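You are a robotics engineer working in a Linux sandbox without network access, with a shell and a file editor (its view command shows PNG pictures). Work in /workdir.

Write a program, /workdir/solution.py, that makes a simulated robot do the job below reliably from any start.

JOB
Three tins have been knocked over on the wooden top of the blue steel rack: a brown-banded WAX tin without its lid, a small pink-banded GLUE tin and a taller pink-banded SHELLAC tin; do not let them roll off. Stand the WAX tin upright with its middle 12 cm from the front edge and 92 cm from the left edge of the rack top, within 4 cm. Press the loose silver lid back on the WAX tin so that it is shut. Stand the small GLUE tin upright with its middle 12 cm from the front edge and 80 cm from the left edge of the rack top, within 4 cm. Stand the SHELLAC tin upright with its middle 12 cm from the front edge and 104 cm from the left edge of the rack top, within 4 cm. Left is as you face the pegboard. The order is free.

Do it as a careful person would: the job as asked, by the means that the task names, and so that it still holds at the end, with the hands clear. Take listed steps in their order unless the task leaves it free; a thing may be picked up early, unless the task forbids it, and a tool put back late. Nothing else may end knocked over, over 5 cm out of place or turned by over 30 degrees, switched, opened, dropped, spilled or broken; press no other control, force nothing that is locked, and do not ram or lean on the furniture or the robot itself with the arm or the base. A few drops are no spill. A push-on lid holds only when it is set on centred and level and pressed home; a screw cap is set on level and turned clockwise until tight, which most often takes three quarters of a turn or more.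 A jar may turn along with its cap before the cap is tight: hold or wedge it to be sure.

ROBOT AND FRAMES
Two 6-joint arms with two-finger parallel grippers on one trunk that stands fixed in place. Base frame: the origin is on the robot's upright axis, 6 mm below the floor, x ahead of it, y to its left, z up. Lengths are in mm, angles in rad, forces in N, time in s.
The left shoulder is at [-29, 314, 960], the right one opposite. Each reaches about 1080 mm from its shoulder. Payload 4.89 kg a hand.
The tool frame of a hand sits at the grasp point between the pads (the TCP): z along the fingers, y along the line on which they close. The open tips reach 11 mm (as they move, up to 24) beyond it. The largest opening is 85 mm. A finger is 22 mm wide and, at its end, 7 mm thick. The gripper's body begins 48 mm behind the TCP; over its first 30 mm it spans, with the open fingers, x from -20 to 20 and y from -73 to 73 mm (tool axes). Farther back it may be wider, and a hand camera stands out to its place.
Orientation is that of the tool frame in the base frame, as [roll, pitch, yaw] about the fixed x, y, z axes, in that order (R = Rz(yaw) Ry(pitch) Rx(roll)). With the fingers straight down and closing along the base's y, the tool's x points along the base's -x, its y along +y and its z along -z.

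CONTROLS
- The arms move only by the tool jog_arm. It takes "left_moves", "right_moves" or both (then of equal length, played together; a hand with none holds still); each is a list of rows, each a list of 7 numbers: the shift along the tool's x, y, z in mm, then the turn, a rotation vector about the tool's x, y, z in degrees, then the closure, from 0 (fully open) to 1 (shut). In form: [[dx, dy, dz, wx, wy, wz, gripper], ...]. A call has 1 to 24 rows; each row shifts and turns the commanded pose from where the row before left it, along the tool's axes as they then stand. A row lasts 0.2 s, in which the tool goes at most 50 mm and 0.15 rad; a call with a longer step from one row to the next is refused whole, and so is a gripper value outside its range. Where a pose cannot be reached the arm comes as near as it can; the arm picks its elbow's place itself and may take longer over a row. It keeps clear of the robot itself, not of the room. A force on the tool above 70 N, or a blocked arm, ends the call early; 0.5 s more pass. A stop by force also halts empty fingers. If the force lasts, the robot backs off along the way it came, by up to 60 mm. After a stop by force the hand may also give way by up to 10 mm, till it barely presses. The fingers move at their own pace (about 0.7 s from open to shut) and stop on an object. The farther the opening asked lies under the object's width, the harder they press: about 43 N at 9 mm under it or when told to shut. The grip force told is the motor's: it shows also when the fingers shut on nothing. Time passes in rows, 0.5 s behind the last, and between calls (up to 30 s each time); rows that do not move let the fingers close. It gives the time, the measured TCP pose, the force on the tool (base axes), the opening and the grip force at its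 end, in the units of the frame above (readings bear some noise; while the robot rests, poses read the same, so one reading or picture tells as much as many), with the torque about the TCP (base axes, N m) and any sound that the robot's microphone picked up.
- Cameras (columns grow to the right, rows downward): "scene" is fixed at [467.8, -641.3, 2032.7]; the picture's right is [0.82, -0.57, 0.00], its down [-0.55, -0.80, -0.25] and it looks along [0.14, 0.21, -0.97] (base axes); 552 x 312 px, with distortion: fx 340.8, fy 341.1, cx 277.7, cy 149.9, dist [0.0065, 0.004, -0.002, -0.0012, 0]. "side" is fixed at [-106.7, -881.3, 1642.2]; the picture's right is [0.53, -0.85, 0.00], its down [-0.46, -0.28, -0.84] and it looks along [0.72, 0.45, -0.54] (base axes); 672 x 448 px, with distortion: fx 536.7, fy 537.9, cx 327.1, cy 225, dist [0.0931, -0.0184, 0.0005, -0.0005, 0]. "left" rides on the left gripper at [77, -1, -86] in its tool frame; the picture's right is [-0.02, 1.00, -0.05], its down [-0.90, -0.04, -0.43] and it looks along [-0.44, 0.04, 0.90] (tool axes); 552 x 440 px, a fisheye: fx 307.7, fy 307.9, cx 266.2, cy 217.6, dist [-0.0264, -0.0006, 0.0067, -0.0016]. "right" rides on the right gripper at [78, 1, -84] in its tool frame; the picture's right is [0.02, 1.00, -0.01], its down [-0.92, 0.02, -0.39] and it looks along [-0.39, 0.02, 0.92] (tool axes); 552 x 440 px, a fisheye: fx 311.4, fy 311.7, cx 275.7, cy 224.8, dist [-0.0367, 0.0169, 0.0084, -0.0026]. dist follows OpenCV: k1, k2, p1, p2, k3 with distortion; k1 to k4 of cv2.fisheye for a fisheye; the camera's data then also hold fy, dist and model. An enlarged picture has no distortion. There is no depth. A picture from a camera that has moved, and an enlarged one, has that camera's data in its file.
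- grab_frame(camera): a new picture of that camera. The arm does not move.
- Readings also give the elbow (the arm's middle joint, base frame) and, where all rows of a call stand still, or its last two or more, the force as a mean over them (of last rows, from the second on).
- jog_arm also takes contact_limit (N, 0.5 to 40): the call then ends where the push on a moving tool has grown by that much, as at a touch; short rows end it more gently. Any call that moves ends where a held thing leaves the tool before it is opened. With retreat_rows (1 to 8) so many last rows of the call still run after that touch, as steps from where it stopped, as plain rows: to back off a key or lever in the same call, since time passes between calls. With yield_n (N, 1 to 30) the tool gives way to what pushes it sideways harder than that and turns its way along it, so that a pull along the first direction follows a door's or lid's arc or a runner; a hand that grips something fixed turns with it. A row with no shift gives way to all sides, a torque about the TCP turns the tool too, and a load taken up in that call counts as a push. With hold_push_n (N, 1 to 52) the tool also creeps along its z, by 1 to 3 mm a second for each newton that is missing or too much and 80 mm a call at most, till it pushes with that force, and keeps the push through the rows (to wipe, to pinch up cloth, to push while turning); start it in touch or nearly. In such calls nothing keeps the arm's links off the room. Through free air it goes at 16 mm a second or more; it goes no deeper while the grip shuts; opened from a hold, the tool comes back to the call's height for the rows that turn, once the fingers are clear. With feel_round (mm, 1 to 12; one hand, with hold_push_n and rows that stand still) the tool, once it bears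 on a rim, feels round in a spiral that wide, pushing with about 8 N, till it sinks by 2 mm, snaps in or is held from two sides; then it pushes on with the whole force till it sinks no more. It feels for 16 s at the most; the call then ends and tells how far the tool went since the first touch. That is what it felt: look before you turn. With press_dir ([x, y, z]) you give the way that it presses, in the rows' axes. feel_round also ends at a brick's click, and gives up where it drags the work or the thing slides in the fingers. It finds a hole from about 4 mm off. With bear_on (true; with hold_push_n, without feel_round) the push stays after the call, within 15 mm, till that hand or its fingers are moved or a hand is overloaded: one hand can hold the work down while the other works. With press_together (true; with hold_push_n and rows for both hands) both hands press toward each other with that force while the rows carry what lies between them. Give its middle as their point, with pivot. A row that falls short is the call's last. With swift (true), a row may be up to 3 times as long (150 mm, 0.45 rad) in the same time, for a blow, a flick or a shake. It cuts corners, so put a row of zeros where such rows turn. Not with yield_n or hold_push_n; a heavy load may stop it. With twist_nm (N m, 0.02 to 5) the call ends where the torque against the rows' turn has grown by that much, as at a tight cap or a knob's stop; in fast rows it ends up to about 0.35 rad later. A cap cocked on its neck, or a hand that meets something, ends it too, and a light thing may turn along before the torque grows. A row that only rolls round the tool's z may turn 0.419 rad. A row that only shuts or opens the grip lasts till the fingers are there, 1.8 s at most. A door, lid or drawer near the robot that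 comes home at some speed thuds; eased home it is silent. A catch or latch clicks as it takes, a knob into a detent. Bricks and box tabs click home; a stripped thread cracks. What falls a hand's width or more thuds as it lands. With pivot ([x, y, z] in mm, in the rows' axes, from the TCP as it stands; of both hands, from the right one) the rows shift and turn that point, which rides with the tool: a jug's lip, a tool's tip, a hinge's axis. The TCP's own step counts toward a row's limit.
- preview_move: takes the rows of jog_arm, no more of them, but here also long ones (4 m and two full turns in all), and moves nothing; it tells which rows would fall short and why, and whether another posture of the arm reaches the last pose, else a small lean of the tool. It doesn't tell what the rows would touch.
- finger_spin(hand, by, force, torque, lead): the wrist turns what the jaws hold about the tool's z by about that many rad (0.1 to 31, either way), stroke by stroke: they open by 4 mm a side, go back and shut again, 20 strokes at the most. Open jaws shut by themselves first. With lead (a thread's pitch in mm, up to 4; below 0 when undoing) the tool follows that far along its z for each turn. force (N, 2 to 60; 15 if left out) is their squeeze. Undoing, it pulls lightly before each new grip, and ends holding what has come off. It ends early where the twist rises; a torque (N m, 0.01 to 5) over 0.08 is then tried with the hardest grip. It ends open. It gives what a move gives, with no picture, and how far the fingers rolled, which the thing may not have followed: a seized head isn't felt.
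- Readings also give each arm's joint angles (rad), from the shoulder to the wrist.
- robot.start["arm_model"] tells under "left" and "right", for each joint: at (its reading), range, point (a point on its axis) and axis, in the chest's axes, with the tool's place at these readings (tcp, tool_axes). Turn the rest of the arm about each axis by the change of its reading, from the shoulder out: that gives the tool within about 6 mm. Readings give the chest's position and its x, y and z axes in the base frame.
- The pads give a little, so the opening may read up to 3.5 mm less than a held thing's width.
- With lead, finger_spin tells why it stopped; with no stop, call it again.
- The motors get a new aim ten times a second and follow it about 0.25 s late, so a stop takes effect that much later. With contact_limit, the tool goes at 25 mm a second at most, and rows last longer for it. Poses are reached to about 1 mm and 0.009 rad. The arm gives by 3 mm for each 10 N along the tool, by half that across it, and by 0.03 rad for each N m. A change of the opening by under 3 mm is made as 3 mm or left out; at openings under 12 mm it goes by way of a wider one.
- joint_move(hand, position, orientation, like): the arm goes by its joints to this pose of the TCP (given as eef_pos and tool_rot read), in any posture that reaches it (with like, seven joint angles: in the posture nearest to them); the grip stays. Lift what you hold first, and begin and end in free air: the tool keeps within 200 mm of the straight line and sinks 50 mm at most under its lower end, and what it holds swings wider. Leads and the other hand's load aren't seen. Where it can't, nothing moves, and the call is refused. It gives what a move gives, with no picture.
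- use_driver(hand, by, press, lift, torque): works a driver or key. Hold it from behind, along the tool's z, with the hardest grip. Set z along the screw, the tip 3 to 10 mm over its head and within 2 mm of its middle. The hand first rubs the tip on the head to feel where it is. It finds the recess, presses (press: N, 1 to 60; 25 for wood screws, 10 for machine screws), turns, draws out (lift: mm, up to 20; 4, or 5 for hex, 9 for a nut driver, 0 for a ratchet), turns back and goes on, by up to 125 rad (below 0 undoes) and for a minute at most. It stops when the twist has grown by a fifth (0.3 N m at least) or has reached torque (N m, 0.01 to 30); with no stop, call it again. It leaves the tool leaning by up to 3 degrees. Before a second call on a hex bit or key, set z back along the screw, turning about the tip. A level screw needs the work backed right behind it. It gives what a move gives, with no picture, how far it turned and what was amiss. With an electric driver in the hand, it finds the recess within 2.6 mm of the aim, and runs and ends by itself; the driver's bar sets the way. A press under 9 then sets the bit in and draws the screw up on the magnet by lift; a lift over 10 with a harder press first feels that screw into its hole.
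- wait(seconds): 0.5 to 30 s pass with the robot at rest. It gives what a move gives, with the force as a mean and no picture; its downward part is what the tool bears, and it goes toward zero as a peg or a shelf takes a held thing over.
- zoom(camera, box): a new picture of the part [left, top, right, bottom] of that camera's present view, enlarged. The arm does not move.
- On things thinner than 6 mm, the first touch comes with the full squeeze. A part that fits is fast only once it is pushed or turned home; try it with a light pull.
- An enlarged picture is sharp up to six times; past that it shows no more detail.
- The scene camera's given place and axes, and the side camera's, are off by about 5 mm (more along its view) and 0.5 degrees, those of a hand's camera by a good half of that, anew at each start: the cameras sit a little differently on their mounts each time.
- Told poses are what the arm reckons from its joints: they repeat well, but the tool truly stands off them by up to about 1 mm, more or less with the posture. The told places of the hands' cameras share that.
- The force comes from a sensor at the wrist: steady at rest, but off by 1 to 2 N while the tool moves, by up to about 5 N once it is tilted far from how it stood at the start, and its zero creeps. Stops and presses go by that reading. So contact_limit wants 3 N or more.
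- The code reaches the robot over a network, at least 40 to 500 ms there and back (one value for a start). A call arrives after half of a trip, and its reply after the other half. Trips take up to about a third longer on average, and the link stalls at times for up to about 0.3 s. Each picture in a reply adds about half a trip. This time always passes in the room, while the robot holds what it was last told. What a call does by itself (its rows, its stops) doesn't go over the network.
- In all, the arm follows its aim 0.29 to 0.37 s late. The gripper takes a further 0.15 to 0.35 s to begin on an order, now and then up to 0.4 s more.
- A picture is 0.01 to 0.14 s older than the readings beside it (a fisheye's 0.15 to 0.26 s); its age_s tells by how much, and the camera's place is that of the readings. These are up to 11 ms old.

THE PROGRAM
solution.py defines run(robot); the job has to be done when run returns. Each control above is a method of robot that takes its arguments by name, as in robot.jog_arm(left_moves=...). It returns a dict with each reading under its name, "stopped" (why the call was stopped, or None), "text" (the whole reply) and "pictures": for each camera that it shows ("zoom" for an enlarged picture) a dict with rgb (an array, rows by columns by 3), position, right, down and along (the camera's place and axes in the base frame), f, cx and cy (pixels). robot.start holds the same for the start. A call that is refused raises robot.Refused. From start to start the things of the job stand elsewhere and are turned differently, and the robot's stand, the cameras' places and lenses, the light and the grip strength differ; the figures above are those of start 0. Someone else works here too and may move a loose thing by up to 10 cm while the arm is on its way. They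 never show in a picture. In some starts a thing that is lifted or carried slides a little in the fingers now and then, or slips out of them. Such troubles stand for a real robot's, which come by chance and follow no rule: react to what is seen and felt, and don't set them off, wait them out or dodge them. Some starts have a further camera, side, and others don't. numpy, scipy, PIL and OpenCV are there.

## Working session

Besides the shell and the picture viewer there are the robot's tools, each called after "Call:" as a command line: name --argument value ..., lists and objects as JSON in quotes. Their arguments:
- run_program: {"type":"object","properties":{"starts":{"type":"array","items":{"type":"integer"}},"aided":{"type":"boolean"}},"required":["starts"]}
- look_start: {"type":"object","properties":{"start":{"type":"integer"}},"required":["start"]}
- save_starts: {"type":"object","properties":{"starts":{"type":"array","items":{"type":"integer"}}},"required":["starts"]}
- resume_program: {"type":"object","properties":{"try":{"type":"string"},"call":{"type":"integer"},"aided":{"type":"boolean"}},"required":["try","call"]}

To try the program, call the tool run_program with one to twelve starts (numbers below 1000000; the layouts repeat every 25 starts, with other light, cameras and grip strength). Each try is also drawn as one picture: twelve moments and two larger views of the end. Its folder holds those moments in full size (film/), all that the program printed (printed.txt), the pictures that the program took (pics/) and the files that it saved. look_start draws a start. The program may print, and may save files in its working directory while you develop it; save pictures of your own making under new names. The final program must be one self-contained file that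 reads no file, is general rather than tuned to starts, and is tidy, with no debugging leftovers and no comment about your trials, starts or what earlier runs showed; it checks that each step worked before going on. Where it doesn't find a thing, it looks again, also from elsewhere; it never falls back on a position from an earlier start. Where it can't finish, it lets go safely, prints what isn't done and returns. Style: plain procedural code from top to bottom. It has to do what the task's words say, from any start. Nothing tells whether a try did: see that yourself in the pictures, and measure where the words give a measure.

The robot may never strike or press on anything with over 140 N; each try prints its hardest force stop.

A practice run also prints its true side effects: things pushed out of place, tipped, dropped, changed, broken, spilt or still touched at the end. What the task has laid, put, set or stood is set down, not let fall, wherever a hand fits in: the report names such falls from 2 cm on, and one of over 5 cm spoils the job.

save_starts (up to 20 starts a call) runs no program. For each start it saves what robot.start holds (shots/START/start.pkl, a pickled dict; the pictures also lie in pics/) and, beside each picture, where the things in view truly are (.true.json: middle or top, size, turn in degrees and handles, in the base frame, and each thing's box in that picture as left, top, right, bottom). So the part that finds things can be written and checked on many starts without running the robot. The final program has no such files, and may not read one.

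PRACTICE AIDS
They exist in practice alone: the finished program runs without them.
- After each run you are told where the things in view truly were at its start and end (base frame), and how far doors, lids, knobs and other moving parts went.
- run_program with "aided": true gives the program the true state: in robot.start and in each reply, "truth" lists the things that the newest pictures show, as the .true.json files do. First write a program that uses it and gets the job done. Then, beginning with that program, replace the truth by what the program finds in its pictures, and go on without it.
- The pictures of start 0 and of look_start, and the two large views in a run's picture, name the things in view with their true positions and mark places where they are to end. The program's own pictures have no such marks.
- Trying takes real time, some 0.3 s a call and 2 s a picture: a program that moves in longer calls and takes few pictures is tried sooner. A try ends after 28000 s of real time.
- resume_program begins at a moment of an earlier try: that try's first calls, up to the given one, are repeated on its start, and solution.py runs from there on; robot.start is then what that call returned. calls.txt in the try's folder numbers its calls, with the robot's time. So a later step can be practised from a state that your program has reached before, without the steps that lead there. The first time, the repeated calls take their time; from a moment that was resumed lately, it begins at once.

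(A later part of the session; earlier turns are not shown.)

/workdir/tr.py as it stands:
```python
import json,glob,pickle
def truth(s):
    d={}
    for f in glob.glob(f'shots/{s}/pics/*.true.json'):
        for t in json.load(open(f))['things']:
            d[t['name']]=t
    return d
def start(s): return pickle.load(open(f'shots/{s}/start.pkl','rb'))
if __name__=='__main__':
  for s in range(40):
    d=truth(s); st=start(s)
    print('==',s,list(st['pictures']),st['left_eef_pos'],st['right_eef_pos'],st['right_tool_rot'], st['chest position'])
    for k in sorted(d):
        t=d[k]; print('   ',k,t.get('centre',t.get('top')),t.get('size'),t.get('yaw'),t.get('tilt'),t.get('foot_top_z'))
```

View /tmp/m0.png

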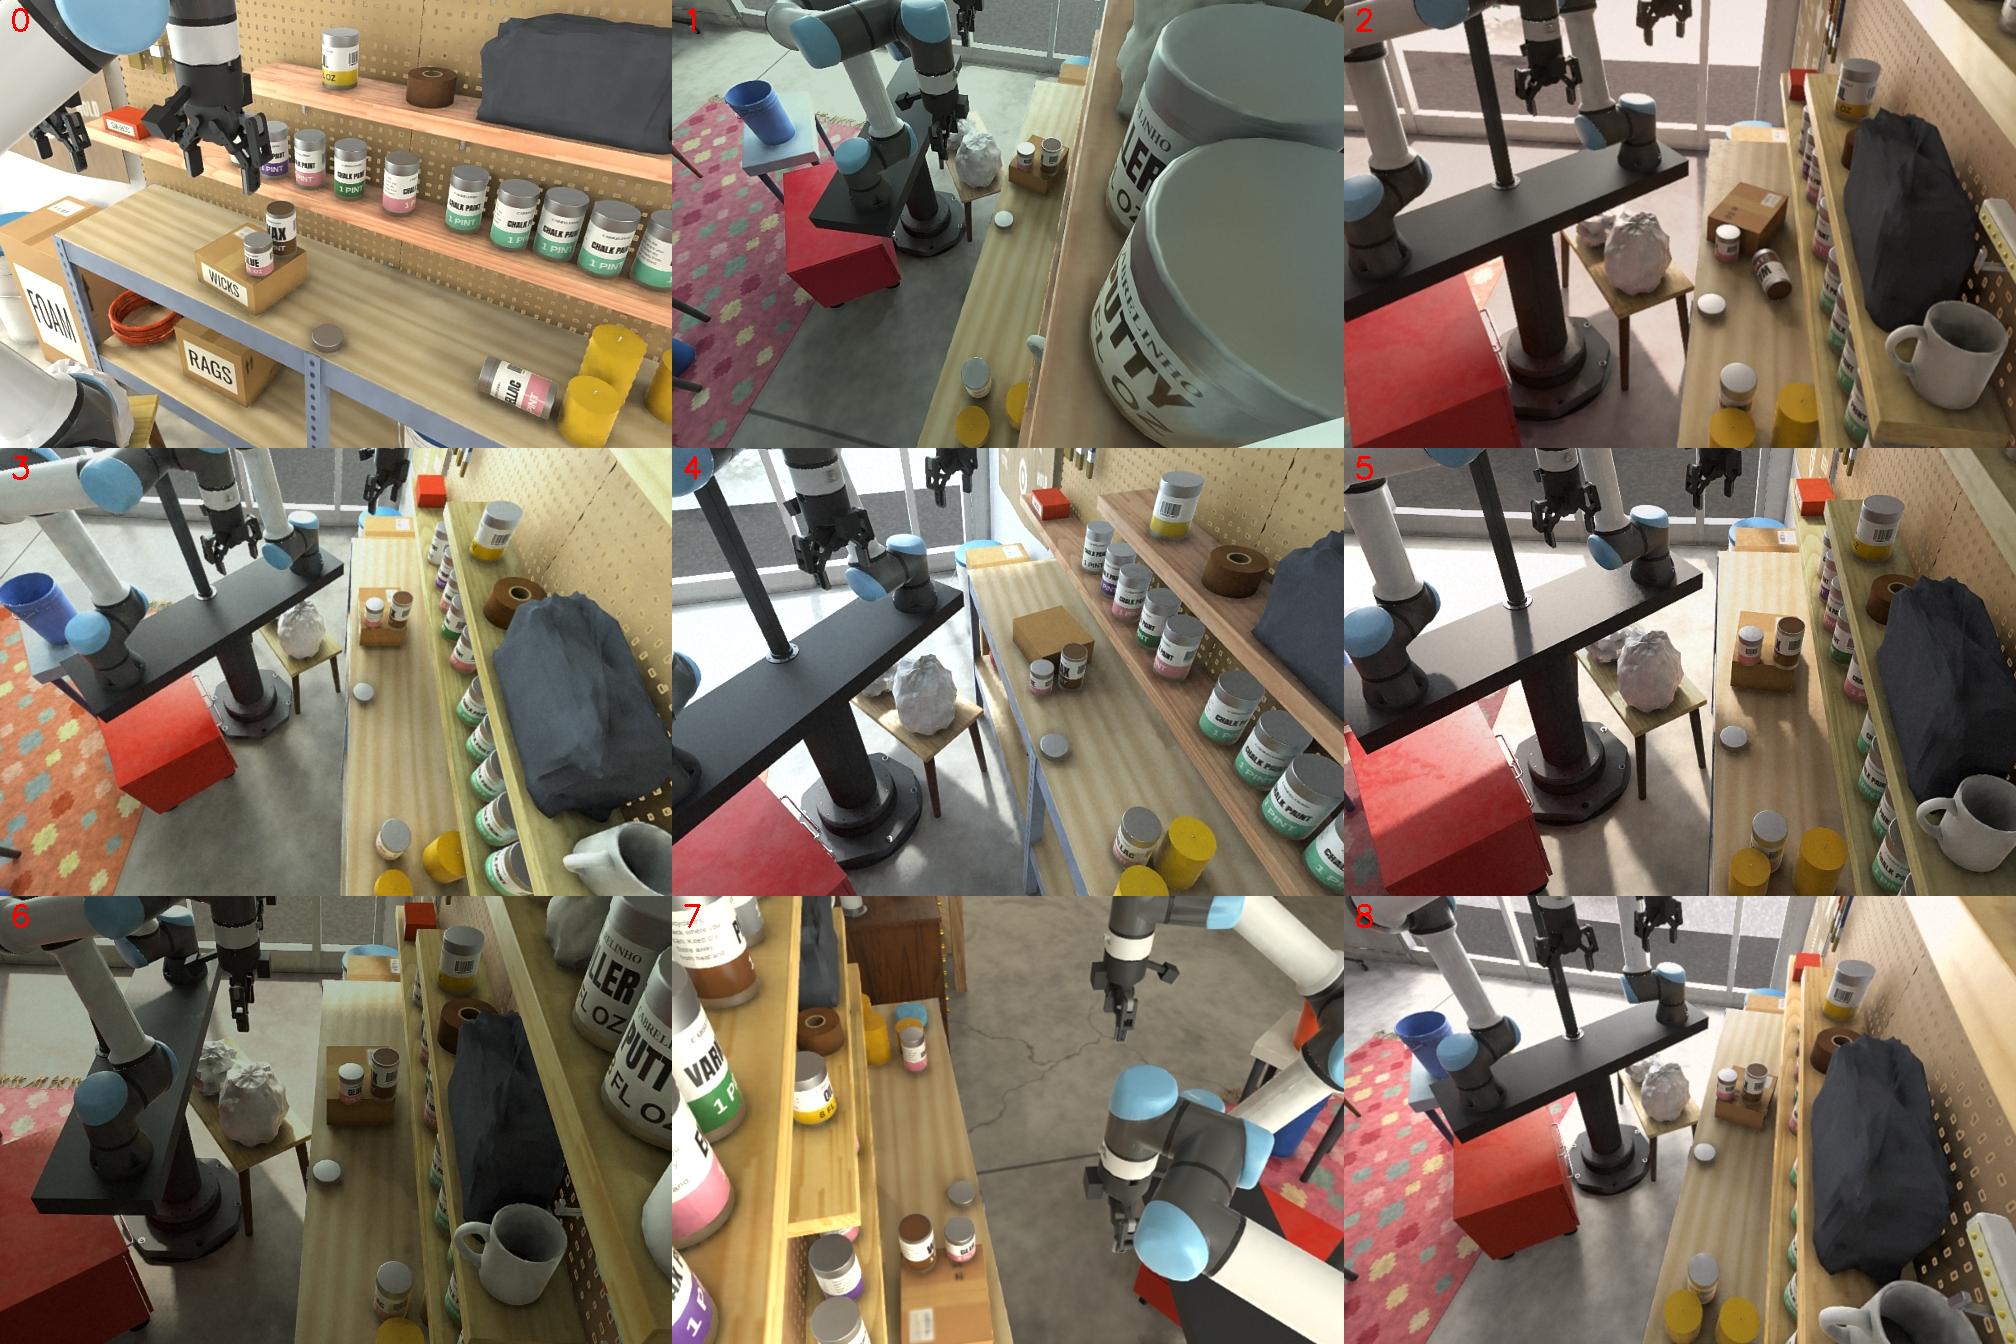

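View /tmp/m1.png

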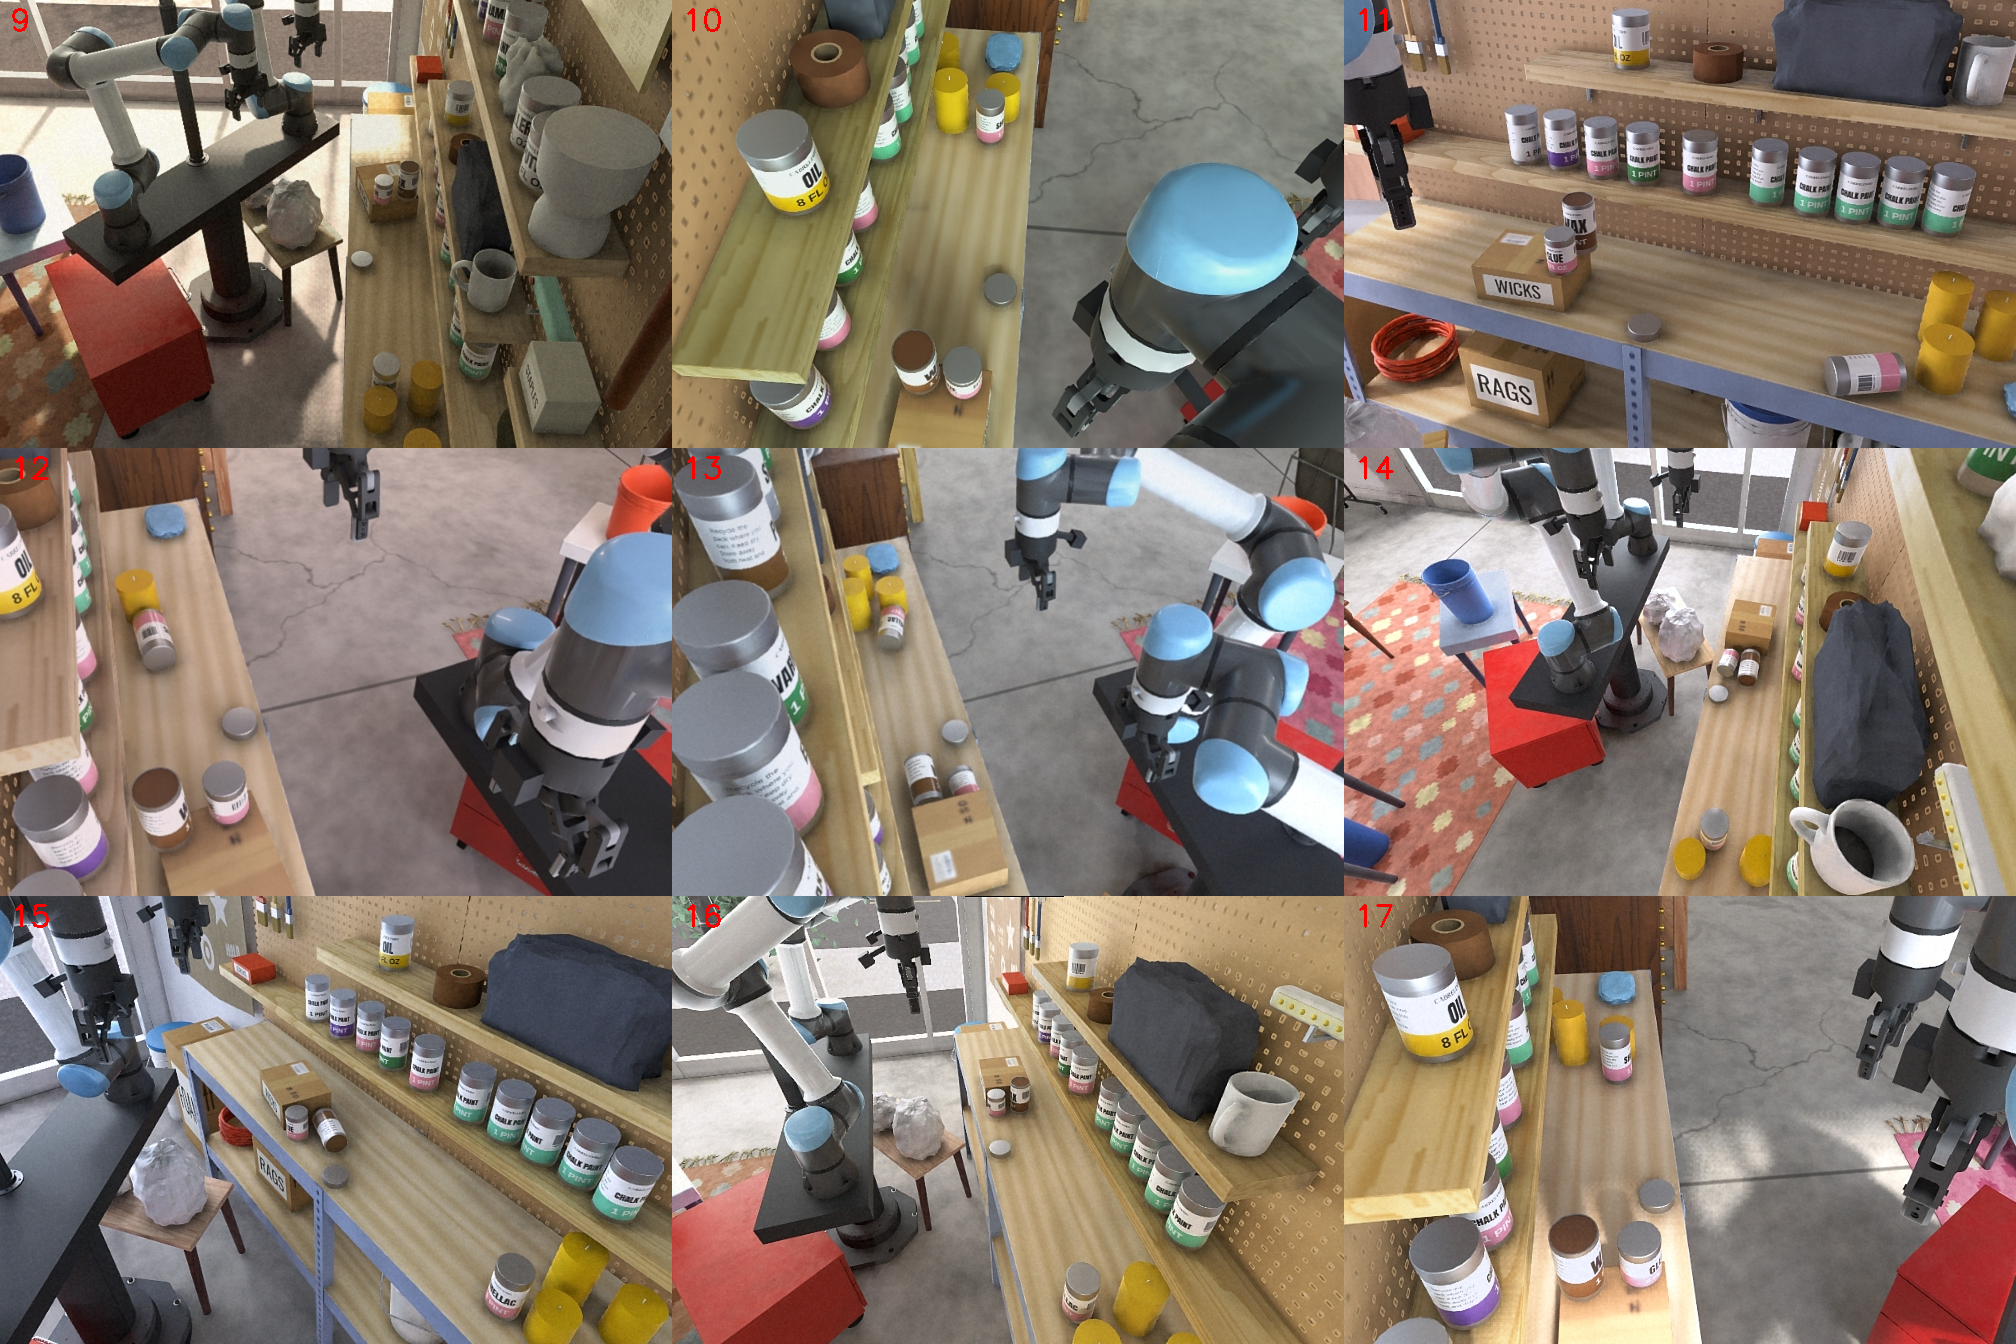

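View /tmp/m2.png

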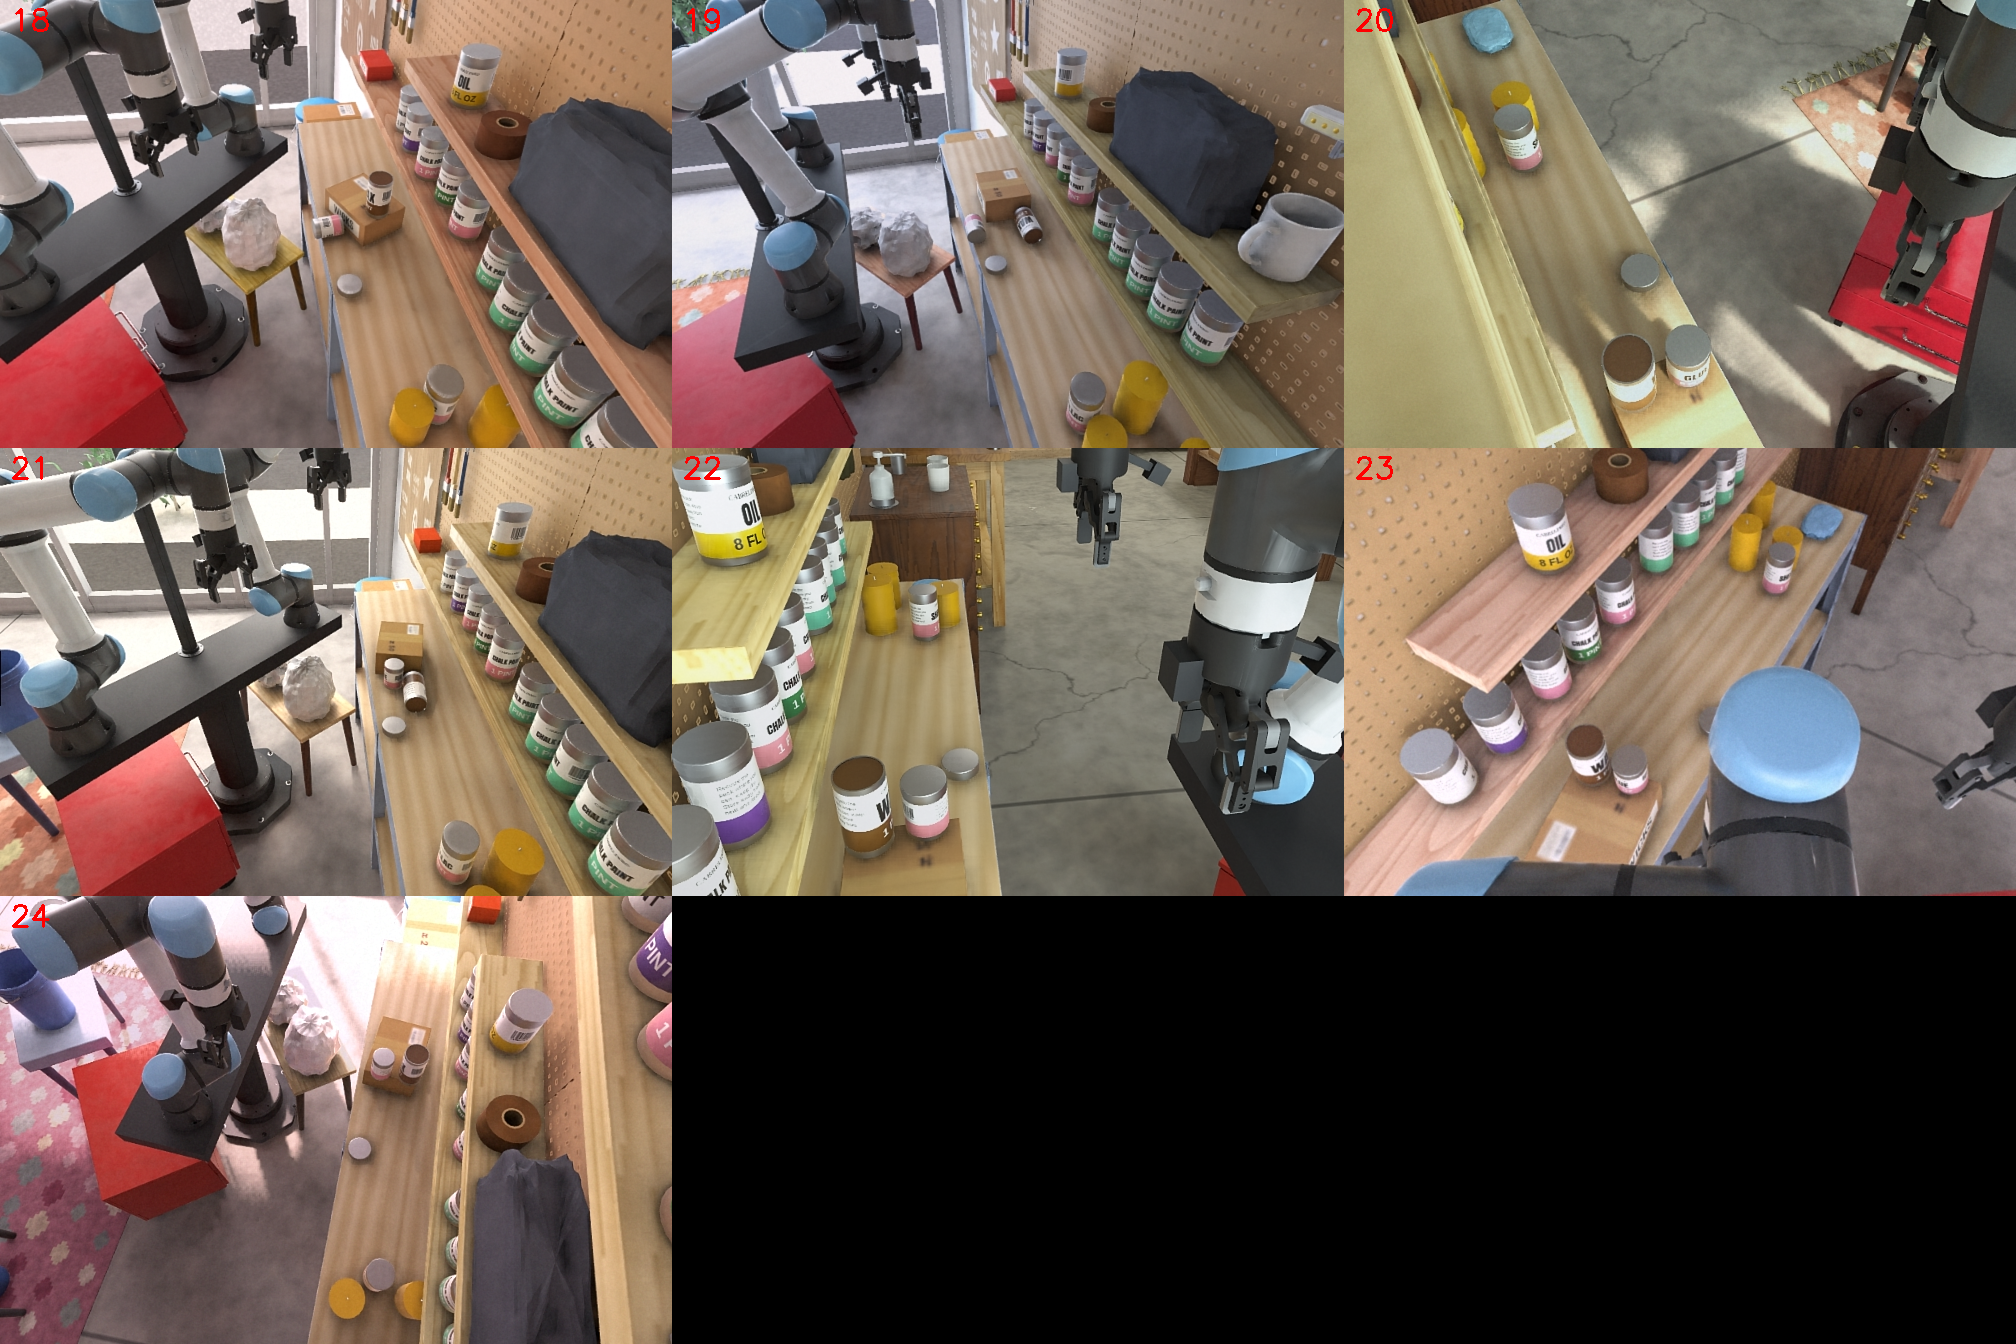

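```bash
cd /workdir; cat >> tr.py <<'E'
import numpy as np
def rackframe(d):
    r=d['steel rack top']; a=np.radians(r['yaw']); u=np.array([np.cos(a),np.sin(a),0]); v=np.array([-np.sin(a),np.cos(a),0])
    o=np.array(r['top'])-845*u-180*v
    return o,np.stack([u,v,[0,0,1]],1)
E
python3 - <<'E'
from tr import *
for s in range(25):
    d=truth(s); o,R=rackframe(d)
    out=f"{s:2d} yaw {d['steel rack top']['yaw']:4.0f} robot {np.round(-o@R)} "
    for k in ['wax tin','glue tin','shellac tin']:
        t=d[k]; out+=f"| {np.round((t['centre']-o)@R)} "+(f"L{t['yaw']-d['steel rack top']['yaw']:.0f}" if t['tilt']>10 else '')
    print(out)
E
cat > solution.py <<'E'
import numpy as np
def project(p, P):
    d=np.asarray(P,float)-p['position']
    return np.array([p['f']*(d@p['right'])/(d@p['along'])+p['cx'],p['f']*(d@p['down'])/(d@p['along'])+p['cy']]), d@p['along']
def run(robot):
    st=robot.start
    print(st['truth'])
    p=st['pictures']['side']
    for P,r in [([670,-246,960],130),([590,-420,830],70),([660,-822,855],110),(np.array(st['right_eef_pos'])+[0,0,100],200)]:
        c,z=project(p,P); h=r*p['f']/z
        r=robot.zoom(camera='side',box=[max(0,c[0]-h),max(0,c[1]-h),min(672,c[0]+h),min(448,c[1]+h)])
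        print(r['text']); print({k:(v if k!='rgb' else v.shape) for k,v in r['pictures']['zoom'].items()}, list(r))
    r=robot.zoom(camera='right',box=[200,200,400,360])
    print(r['text']); print({k:(v if k!='rgb' else v.shape) for k,v in r['pictures']['zoom'].items()})
    r=robot.grab_frame(camera='right'); print(r['text'],list(r))
    r=robot.jog_arm(right_moves=[[0,0,10,0,0,0,0]]*3); print(r['text'],list(r),list(r['pictures']))
    r=robot.preview_move(right_moves=[[-1000,0,10,0,0,0,0]]); print(r['text'],list(r))
    r=robot.wait(seconds=0.5); print(r['text'],list(r))
E
```

```text
 0 yaw  -90 robot [ 411. -550. -821.] | [657. 165. 148.] | [657.  80. 124.] | [1233.  110.   34.] L-4
 1 yaw  -95 robot [ 433. -551. -808.] | [657. 164. 150.] | [657.  78. 126.] | [1365.  113.   54.] 
 2 yaw  -45 robot [ 421. -573. -809.] | [748. 191.  33.] L-73| [657.  78.  37.] | [1145.  111.   54.] 
 3 yaw  -46 robot [ 439. -528. -819.] | [619. 160. 152.] | [612.  77. 128.] | [1297.  108.   54.] 
 4 yaw  -43 robot [ 388. -558. -805.] | [656. 163.  61.] | [656.  78.  37.] | [1126.  111.   54.] 
 5 yaw  -43 robot [ 387. -567. -806.] | [661. 177. 152.] | [654.  84. 129.] | [1155.  110.   54.] 
 6 yaw  -91 robot [ 378. -528. -815.] | [661. 181. 154.] | [676. 100. 131.] | [1188.  189.   54.] 
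 7 yaw  -83 robot [ 433. -532. -817.] | [648. 166. 146.] | [650.  80. 123.] | [1351.  105.   54.] 
 8 yaw  -51 robot [ 404. -546. -808.] | [656. 163. 145.] | [657.  78. 122.] | [1238.  110.   54.] 
 9 yaw  -52 robot [ 372. -518. -820.] | [620. 194. 146.] | [646. 115. 122.] | [1307.  110.   54.] 
10 yaw  -45 robot [ 438. -541. -817.] | [643. 170. 147.] | [639.  96. 124.] | [1279.  109.   54.] 
11 yaw  -50 robot [ 403. -551. -813.] | [656. 165. 148.] | [656.  80. 125.] | [1287.   50.   34.] L-63
12 yaw  -96 robot [ 355. -549. -809.] | [619. 193. 146.] | [633. 102. 122.] | [1117.  177.   32.] L276
13 yaw  -92 robot [ 374. -549. -812.] | [727. 160.  33.] L89| [679.  72.  29.] L91| [1253.  126.   33.] L72
14 yaw  -90 robot [ 436. -540. -820.] | [731. 137.  34.] L90| [715.  64.  31.] L81| [1291.  109.   54.] 
15 yaw  -49 robot [ 414. -555. -814.] | [720. 129.  33.] L72| [652.  67.  36.] | [1322.  110.   54.] 
16 yaw  -92 robot [ 399. -534. -824.] | [655. 165.  61.] | [654.  81.  37.] | [1365.  105.   54.] 
17 yaw  -49 robot [ 397. -545. -823.] | [636. 173. 157.] | [644.  87. 133.] | [1222.  111.   53.] 
18 yaw  -47 robot [ 374. -539. -813.] | [656. 165. 144.] | [641.  31.  30.] L4| [1187.  162.   54.] 
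19 yaw  -94 robot [ 379. -557. -820.] | [725. 195.  34.] L269| [681.  22.  31.] L87| [1339.  106.   54.] 
20 yaw  -39 robot [ 416. -546. -816.] | [643. 150. 150.] | [636.  68. 127.] | [1188.  145.   53.] 
21 yaw  -45 robot [ 441. -570. -818.] | [732. 131.  32.] L83| [655.  77.  36.] | [1249.  108.   54.] 
22 yaw  -92 robot [ 372. -552. -814.] | [617. 179. 157.] | [633. 102. 134.] | [1355.  110.   54.] 
23 yaw  -49 robot [ 361. -537. -812.] | [602. 174. 153.] | [623. 101. 130.] | [1294.  113.   54.] 
24 yaw  -86 robot [ 383. -530. -821.] | [625. 158. 144.] | [626.  73. 120.] | [1187.  144.   53.] 
```

Call:
run_program --starts '[0]' --aided true

```text
start 0: the program ran to its end; ended at 5 s after 9 calls; force stops 0; side effects: none; picture: runs/003_start0/film.png
truly, at the start (base frame, mm): wax tin middle [715.0, -246.0, 969.0], turned -90.0 degrees; steel rack top top [730.0, -434.0, 821.0], turned -90.0 degrees; glue tin middle [630.0, -246.0, 945.0], turned -90.0 degrees; shellac tin middle [660.0, -822.0, 855.0], turned -94.0 degrees; glue tin lid middle [630.0, -246.0, 988.0], turned -90.0 degrees
truly, at the end (base frame, mm): wax tin middle [715.0, -246.0, 969.0], turned -90.0 degrees; steel rack top top [730.0, -434.0, 821.0], turned -90.0 degrees; glue tin middle [630.0, -246.0, 945.0], turned -90.0 degrees; shellac tin middle [660.0, -822.0, 855.0], turned -94.0 degrees; glue tin lid middle [630.0, -246.0, 988.0], turned -90.0 degrees
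 0.0, -3.141]
left_wrist_force: [0.1, 0.3, 0.2]
left_moment: [-0.04, 0.02, 0.01]
left_opening: 85.3
left_finger_force: 0.0
left_joint angles: [0.698, 0.134, 0.0, 1.208, 1.344, 1.571, 0.698]
left_elbow: [98.9, 377.9, 1381.0]
right_eef_pos: [346.0, -441.1, 1294.0]
right_tool_rot: [3.142, 0.0, 3.14]
right_wrist_force: [0.2, 0.2, 0.7]
right_moment: [-0.04, 0.02, 0.0]
right_opening: 85.3
right_finger_force: 0.0
right_joint angles: [-0.56, -0.456, 0.0, 1.508, 1.052, 1.571, -0.559]
right_elbow: [-95.0, -314.9, 1342.1]
right joints allow a turn about the tool's z of: [3.491, -2.443]
chest position: [0.1, -0.0, 959.8]
chest axes: [[1.0, 0.0, 0.0], [0.0, 1.0, 0.0], [0.0, 0.0, 1.0]] ['stopped', 'text', 't', 'left_eef_pos', 'left_tool_rot', 'left_wrist_force', 'left_moment', 'left_opening', 'left_finger_force', 'left_joint angles', 'left_elbow', 'right_eef_pos', 'right_tool_rot', 'right_wrist_force', 'right_moment', 'right_opening', 'right_finger_force', 'right_joint angles', 'right_elbow', "right joints allow a turn about the tool's z of", 'chest position', 'chest axes', 'truth', 'pictures'] []
right hand would fall short: row 1 (row 1: joint 3 at its end (1 is at the shoulder); short by 588.0 mm and 0.0 rad; no clear posture reaches the last pose from here) ['stopped', 'text', 'right hand would fall short', 'truth', 'pictures']
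t: 4.5
left_eef_pos: [387.0, -29.4, 1227.4]
left_tool_rot: [-3.142, 0.0, -3.141]
left_wrist_force: [0.0, -0.1, 0.1]
left_mean force: [0.04, -0.09, 0.0]
left_moment: [0.02, -0.01, 0.0]
left_opening: 85.3
left_finger_force: 0.1
left_joint angles: [0.698, 0.134, 0.0, 1.208, 1.344, 1.571, 0.698]
left_elbow: [98.9, 377.9, 1381.0]
right_eef_pos: [346.0, -441.1, 1293.9]
right_tool_rot: [3.142, 0.0, 3.14]
right_wrist_force: [0.0, 0.5, 0.4]
right_mean force: [0.08, 0.33, 0.53]
right_moment: [-0.09, 0.0, 0.0]
right_opening: 85.3
right_finger_force: 0.0
right_joint angles: [-0.56, -0.456, 0.0, 1.508, 1.052, 1.571, -0.559]
right_elbow: [-95.0, -314.9, 1342.1]
chest position: [0.1, -0.0, 959.8]
chest axes: [[1.0, 0.0, 0.0], [0.0, 1.0, 0.0], [0.0, 0.0, 1.0]] ['stopped', 'text', 't', 'left_eef_pos', 'left_tool_rot', 'left_wrist_force', 'left_mean force', 'left_moment', 'left_opening', 'left_finger_force', 'left_joint angles', 'left_elbow', 'right_eef_pos', 'right_tool_rot', 'right_wrist_force', 'right_mean force', 'right_moment', 'right_opening', 'right_finger_force', 'right_joint angles', 'right_elbow', 'chest position', 'chest axes', 'truth', 'pictures']
```

```bash
cd /workdir; ls -R runs/003_start0 | head -50; cut -c1-600 runs/003_start0/printed.txt | head -24; cat runs/003_start0/calls.txt; python3 - <<'E'
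import cv2,glob,numpy as np
fs=sorted(glob.glob('runs/003_start0/pics/*zoom*.png'))
ims=[cv2.imread(f) for f in fs]; print([i.shape for i in ims])
ims=[cv2.resize(i,(500,500)) for i in ims]
while len(ims)<6: ims.append(ims[0]*0)
cv2.imwrite('/tmp/a.png',np.vstack([np.hstack(ims[:3]),np.hstack(ims[3:6])]))
E
```

```text
runs/003_start0:
calls.txt
film
film.png
pics
printed.txt
solution.py

runs/003_start0/film:
00_0s.png
01_0s.png
02_0s.png
03_0s.png
04_0s.png
05_0s.png
06_5s.png
07_5s.png
08_5s.png
09_5s.png
10_5s.png
11_5s.png

runs/003_start0/pics:
000_left.json
000_left.png
000_right.json
000_right.png
000_scene.json
000_scene.png
000_side.json
000_side.png
001_zoom.json
001_zoom.png
002_zoom.json
002_zoom.png
003_zoom.json
003_zoom.png
004_zoom.json
004_zoom.png
005_zoom.json
005_zoom.png
006_right.json
006_right.png
[{'name': 'wax tin', 'centre': [715.0, -246.0, 969.0], 'size': [67.0, 67.0, 120.0], 'yaw': -90.0, 'tilt': 0, 'foot_top_z': [909.0, 1029.0]}, {'name': 'steel rack top', 'top': [730.0, -434.0, 821.0], 'size': [1610.0, 280.0], 'yaw': -90.0}, {'name': 'glue tin', 'centre': [630.0, -246.0, 945.0], 'size': [61.0, 61.0, 73.0], 'yaw': -90.0, 'tilt': 0, 'foot_top_z': [909.0, 982.0]}, {'name': 'shellac tin', 'centre': [660.0, -822.0, 855.0], 'size': [67.0, 67.0, 108.0], 'yaw': -94.0, 'tilt': 90, 'foot_top_z': [821.0, 888.0]}, {'name': 'glue tin lid', 'centre': [630.0, -246.0, 988.0], 'size': [62.0, 62.0
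3.88 times; it has an f, cx and cy of its own
{'position': array([-106.7, -881.3, 1642.2]), 'right': array([ 0.5282, -0.8491,  0.    ]), 'down': array([-0.4572, -0.2844, -0.8427]), 'along': array([ 0.7155,  0.4451, -0.5384]), 'f': 2084.1, 'cx': 558.2, 'cy': 156.7, 'age_s': 0.024, 'rgb': (448, 672, 3)} ['stopped', 'text', '3.88 times; it has an f, cx and cy of its own', 'truth', 'pictures']
6.90 times; it has an f, cx and cy of its own
{'position': array([-106.7, -881.3, 1642.2]), 'right': array([ 0.5282, -0.8491,  0.    ]), 'down': array([-0.4572, -0.2844, -0.8427]), 'along': array([ 0.7155,  0.4451, -0.5384]), 'f': 3705.0, 'cx': 412.5, 'cy': -532.2, 'age_s': 0.037, 'rgb': (448, 672, 3)} ['stopped', 'text', '6.90 times; it has an f, cx and cy of its own', 'truth', 'pictures']
3.87 times; it has an f, cx and cy of its own
{'position': array([-106.7, -881.3, 1642.2]), 'right': array([ 0.5282, -0.8491,  0.    ]), 'down': array([-0.4572, -0.2844, -0.8427]), 'along': array([ 0.7155,  0.4451, -0.5384]), 'f': 2075.4, 'cx': -386.4, 'cy': -377.5, 'age_s': 0.026, 'rgb': (448, 672, 3)} ['stopped', 'text', '3.87 times; it has an f, cx and cy of its own', 'truth', 'pictures']
1.69 times; it has an f, cx and cy of its own
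{'position': array([-106.7, -881.3, 1642.2]), 'right': array([ 0.5282, -0.8491,  0.    ]), 'down': array([-0.4572, -0.2844, -0.8427]), 'along': array([ 0.7155,  0.4451, -0.5384]), 'f': 908.9, 'cx': 522.6, 'cy': 374.4, 'age_s': 0.025, 'rgb': (448, 672, 3)} ['stopped', 'text', '1.69 times; it has an f, cx and cy of its own', 'truth', 'pictures']
2.44 times; it has an f, cx and cy of its own
{'position': array([ 267.7, -439.5, 1408.1]), 'right': array([-0.0207,  0.9998,  0.007 ]), 'down': array([0.9211, 0.0163, 0.389 ]), 'along': array([ 0.3887,  0.0145, -0.9212]), 'f': 759.4, 'cx': 203.3, 'cy': 118.7, 'age_s': 0.176, 'rgb': (552, 552, 3)}
taken ['stopped', 'text', 'taken', 'truth', 'pictures']
t: 3.1
left_eef_pos: [387.1, -29.4, 1227.4]
left_tool_rot: [-3.142, 0.0, -3.141]
left_wrist_force: [0.1, 0.3, 0.2]
left_moment: [-0.04, 0.02, 0.01]
left_opening: 85.3
left_finger_force: 0.0
left_joint angles: [0.698, 0.134, 0.0, 1.208, 1.344, 1.571, 0.698]
left_elbow: [98.9, 377.9, 1381.0]
right_eef_pos: [346.0, -441.1, 1294.0]
right_tool_rot: [3.142, 0.0, 3.14]
right_wrist_force: [0.2, 0.2, 0.7]
1 0.1 s zoom
2 0.4 s zoom
3 0.7 s zoom
4 1.0 s zoom
5 1.3 s zoom
6 1.6 s grab_frame
7 3.1 s jog_arm
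8 3.3 s preview_move
9 4.5 s wait
[(448, 672, 3), (448, 672, 3), (448, 672, 3), (448, 672, 3), (552, 552, 3)]
```

View /tmp/a.png

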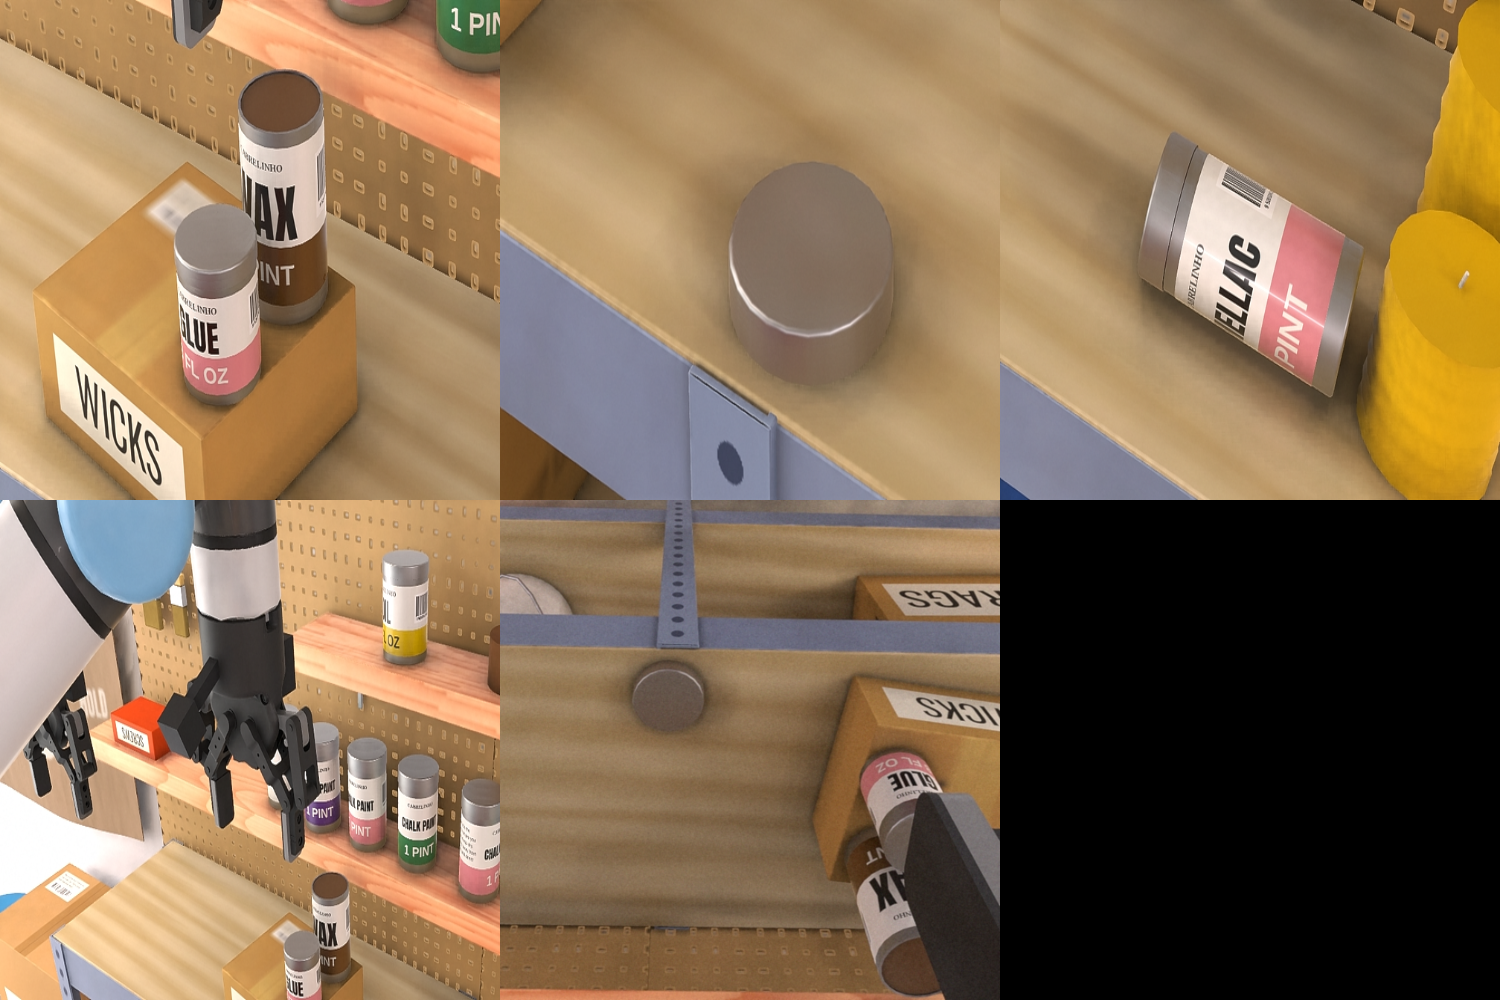

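```bash
cd /workdir; python3 - <<'E'
from tr import *; from geo import *
import collections
acc=collections.defaultdict(list)
for s in range(40):
    d=truth(s); o,R=rackframe(d)
    seen=set()
    for f in glob.glob(f'shots/{s}/pics/*.true.json'):
        for t in json.load(open(f))['things']:
            if 'centre' in t and t['name'] not in('wax tin','glue tin','shellac tin','glue tin lid') and str(t['centre']) not in seen:
                seen.add(str(t['centre']))
                acc[t['name']].append((s,np.round((t['centre']-o)@R).tolist(),t.get('size')))
for k,v in acc.items(): print(k,v[:5])
ims=[]
for s,c in [(0,'side'),(11,'side'),(24,'side'),(22,'side'),(9,'side'),(13,'side')]:
    d=truth(s); o,R=rackframe(d); p=start(s)['pictures'][c]; im=p['rgb'][:,:,::-1].copy()
    def line(a,b,col):
        P=np.linspace(a,b,200)@R.T+o; P=P[(P-p['position'])@p['along']>200]; q=project(p,P)
        cv2.polylines(im,[np.int32(q*16)],False,col,1,cv2.LINE_AA,4)
    for a,b in [([0,0,0],[1690,0,0]),([0,0,0],[0,360,0]),([0,360,0],[1690,360,0]),([1690,0,0],[1690,360,0])]: line(a,b,(0,0,255))
    line([0,240,210],[1690,240,210],(0,255,0)); line([400,240,463],[1690,240,463],(255,0,0)); line([400,240,780],[1690,240,780],(255,0,255))
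    ims.append(im)
cv2.imwrite('/tmp/a.png',np.vstack([np.hstack(ims[:3]),np.hstack(ims[3:6])]))
E
```

```text
webbing roll [(1, [909.0, 302.0, 488.0], [86.0, 89.0, 51.0]), (6, [908.0, 292.0, 490.0], [92.0, 94.0, 54.0]), (12, [924.0, 286.0, 488.0], [88.0, 91.0, 52.0]), (13, [910.0, 291.0, 488.0], [90.0, 93.0, 53.0]), (19, [926.0, 299.0, 487.0], [82.0, 84.0, 48.0])]
chalk paint tin lid [(1, [1027.0, 300.0, 327.0], [72.0, 72.0, 17.0]), (1, [877.0, 306.0, 327.0], [72.0, 72.0, 17.0]), (1, [1122.0, 301.0, 327.0], [72.0, 72.0, 17.0]), (1, [760.0, 289.0, 327.0], [72.0, 72.0, 17.0]), (2, [438.0, 286.0, 327.0], [72.0, 72.0, 17.0])]
chalk paint tin [(1, [1027.0, 300.0, 264.0], [71.0, 71.0, 108.0]), (1, [877.0, 306.0, 264.0], [71.0, 71.0, 108.0]), (1, [1122.0, 301.0, 264.0], [71.0, 71.0, 108.0]), (3, [433.0, 290.0, 263.0], [71.0, 71.0, 108.0]), (3, [559.0, 299.0, 263.0], [71.0, 71.0, 108.0])]
grey tool bag [(1, [1175.0, 297.0, 542.0], None)]
oil tin [(1, [728.0, 299.0, 508.0], [73.0, 73.0, 90.0]), (3, [739.0, 296.0, 507.0], [73.0, 73.0, 90.0]), (5, [738.0, 293.0, 507.0], [73.0, 73.0, 90.0]), (6, [739.0, 295.0, 508.0], [73.0, 73.0, 90.0]), (10, [739.0, 295.0, 508.0], [73.0, 73.0, 90.0])]
oil tin lid [(1, [728.0, 299.0, 561.0], [74.0, 74.0, 14.0]), (3, [739.0, 296.0, 560.0], [74.0, 74.0, 14.0]), (5, [738.0, 293.0, 560.0], [74.0, 74.0, 14.0]), (6, [739.0, 295.0, 561.0], [74.0, 74.0, 14.0]), (10, [739.0, 295.0, 561.0], [74.0, 74.0, 14.0])]
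narrow paint brush [(3, [220.0, 345.0, 490.0], [26.0, 18.0, 224.0]), (28, [220.0, 345.0, 490.0], [26.0, 18.0, 224.0]), (32, [222.0, 347.0, 490.0], [26.0, 18.0, 224.0]), (35, [220.0, 344.0, 491.0], [26.0, 18.0, 224.0])]
wicks box [(5, [570.0, 132.0, 46.0], [213.0, 159.0, 92.0]), (35, [559.0, 128.0, 44.0], [212.0, 149.0, 87.0])]
screws box [(24, [46.0, 298.0, 236.0], [142.0, 84.0, 53.0]), (32, [48.0, 301.0, 236.0], [140.0, 83.0, 53.0])]
wide paint brush [(24, [54.0, 346.0, 487.0], [50.0, 18.0, 224.0]), (32, [55.0, 349.0, 487.0], [50.0, 18.0, 224.0])]
medium paint brush [(24, [142.0, 345.0, 489.0], [36.0, 18.0, 224.0]), (28, [142.0, 346.0, 489.0], [36.0, 18.0, 224.0]), (32, [142.0, 348.0, 489.0], [36.0, 18.0, 224.0])]
wax tin lid [(37, [854.0, 49.0, 9.0], [68.0, 68.0, 19.0])]
```

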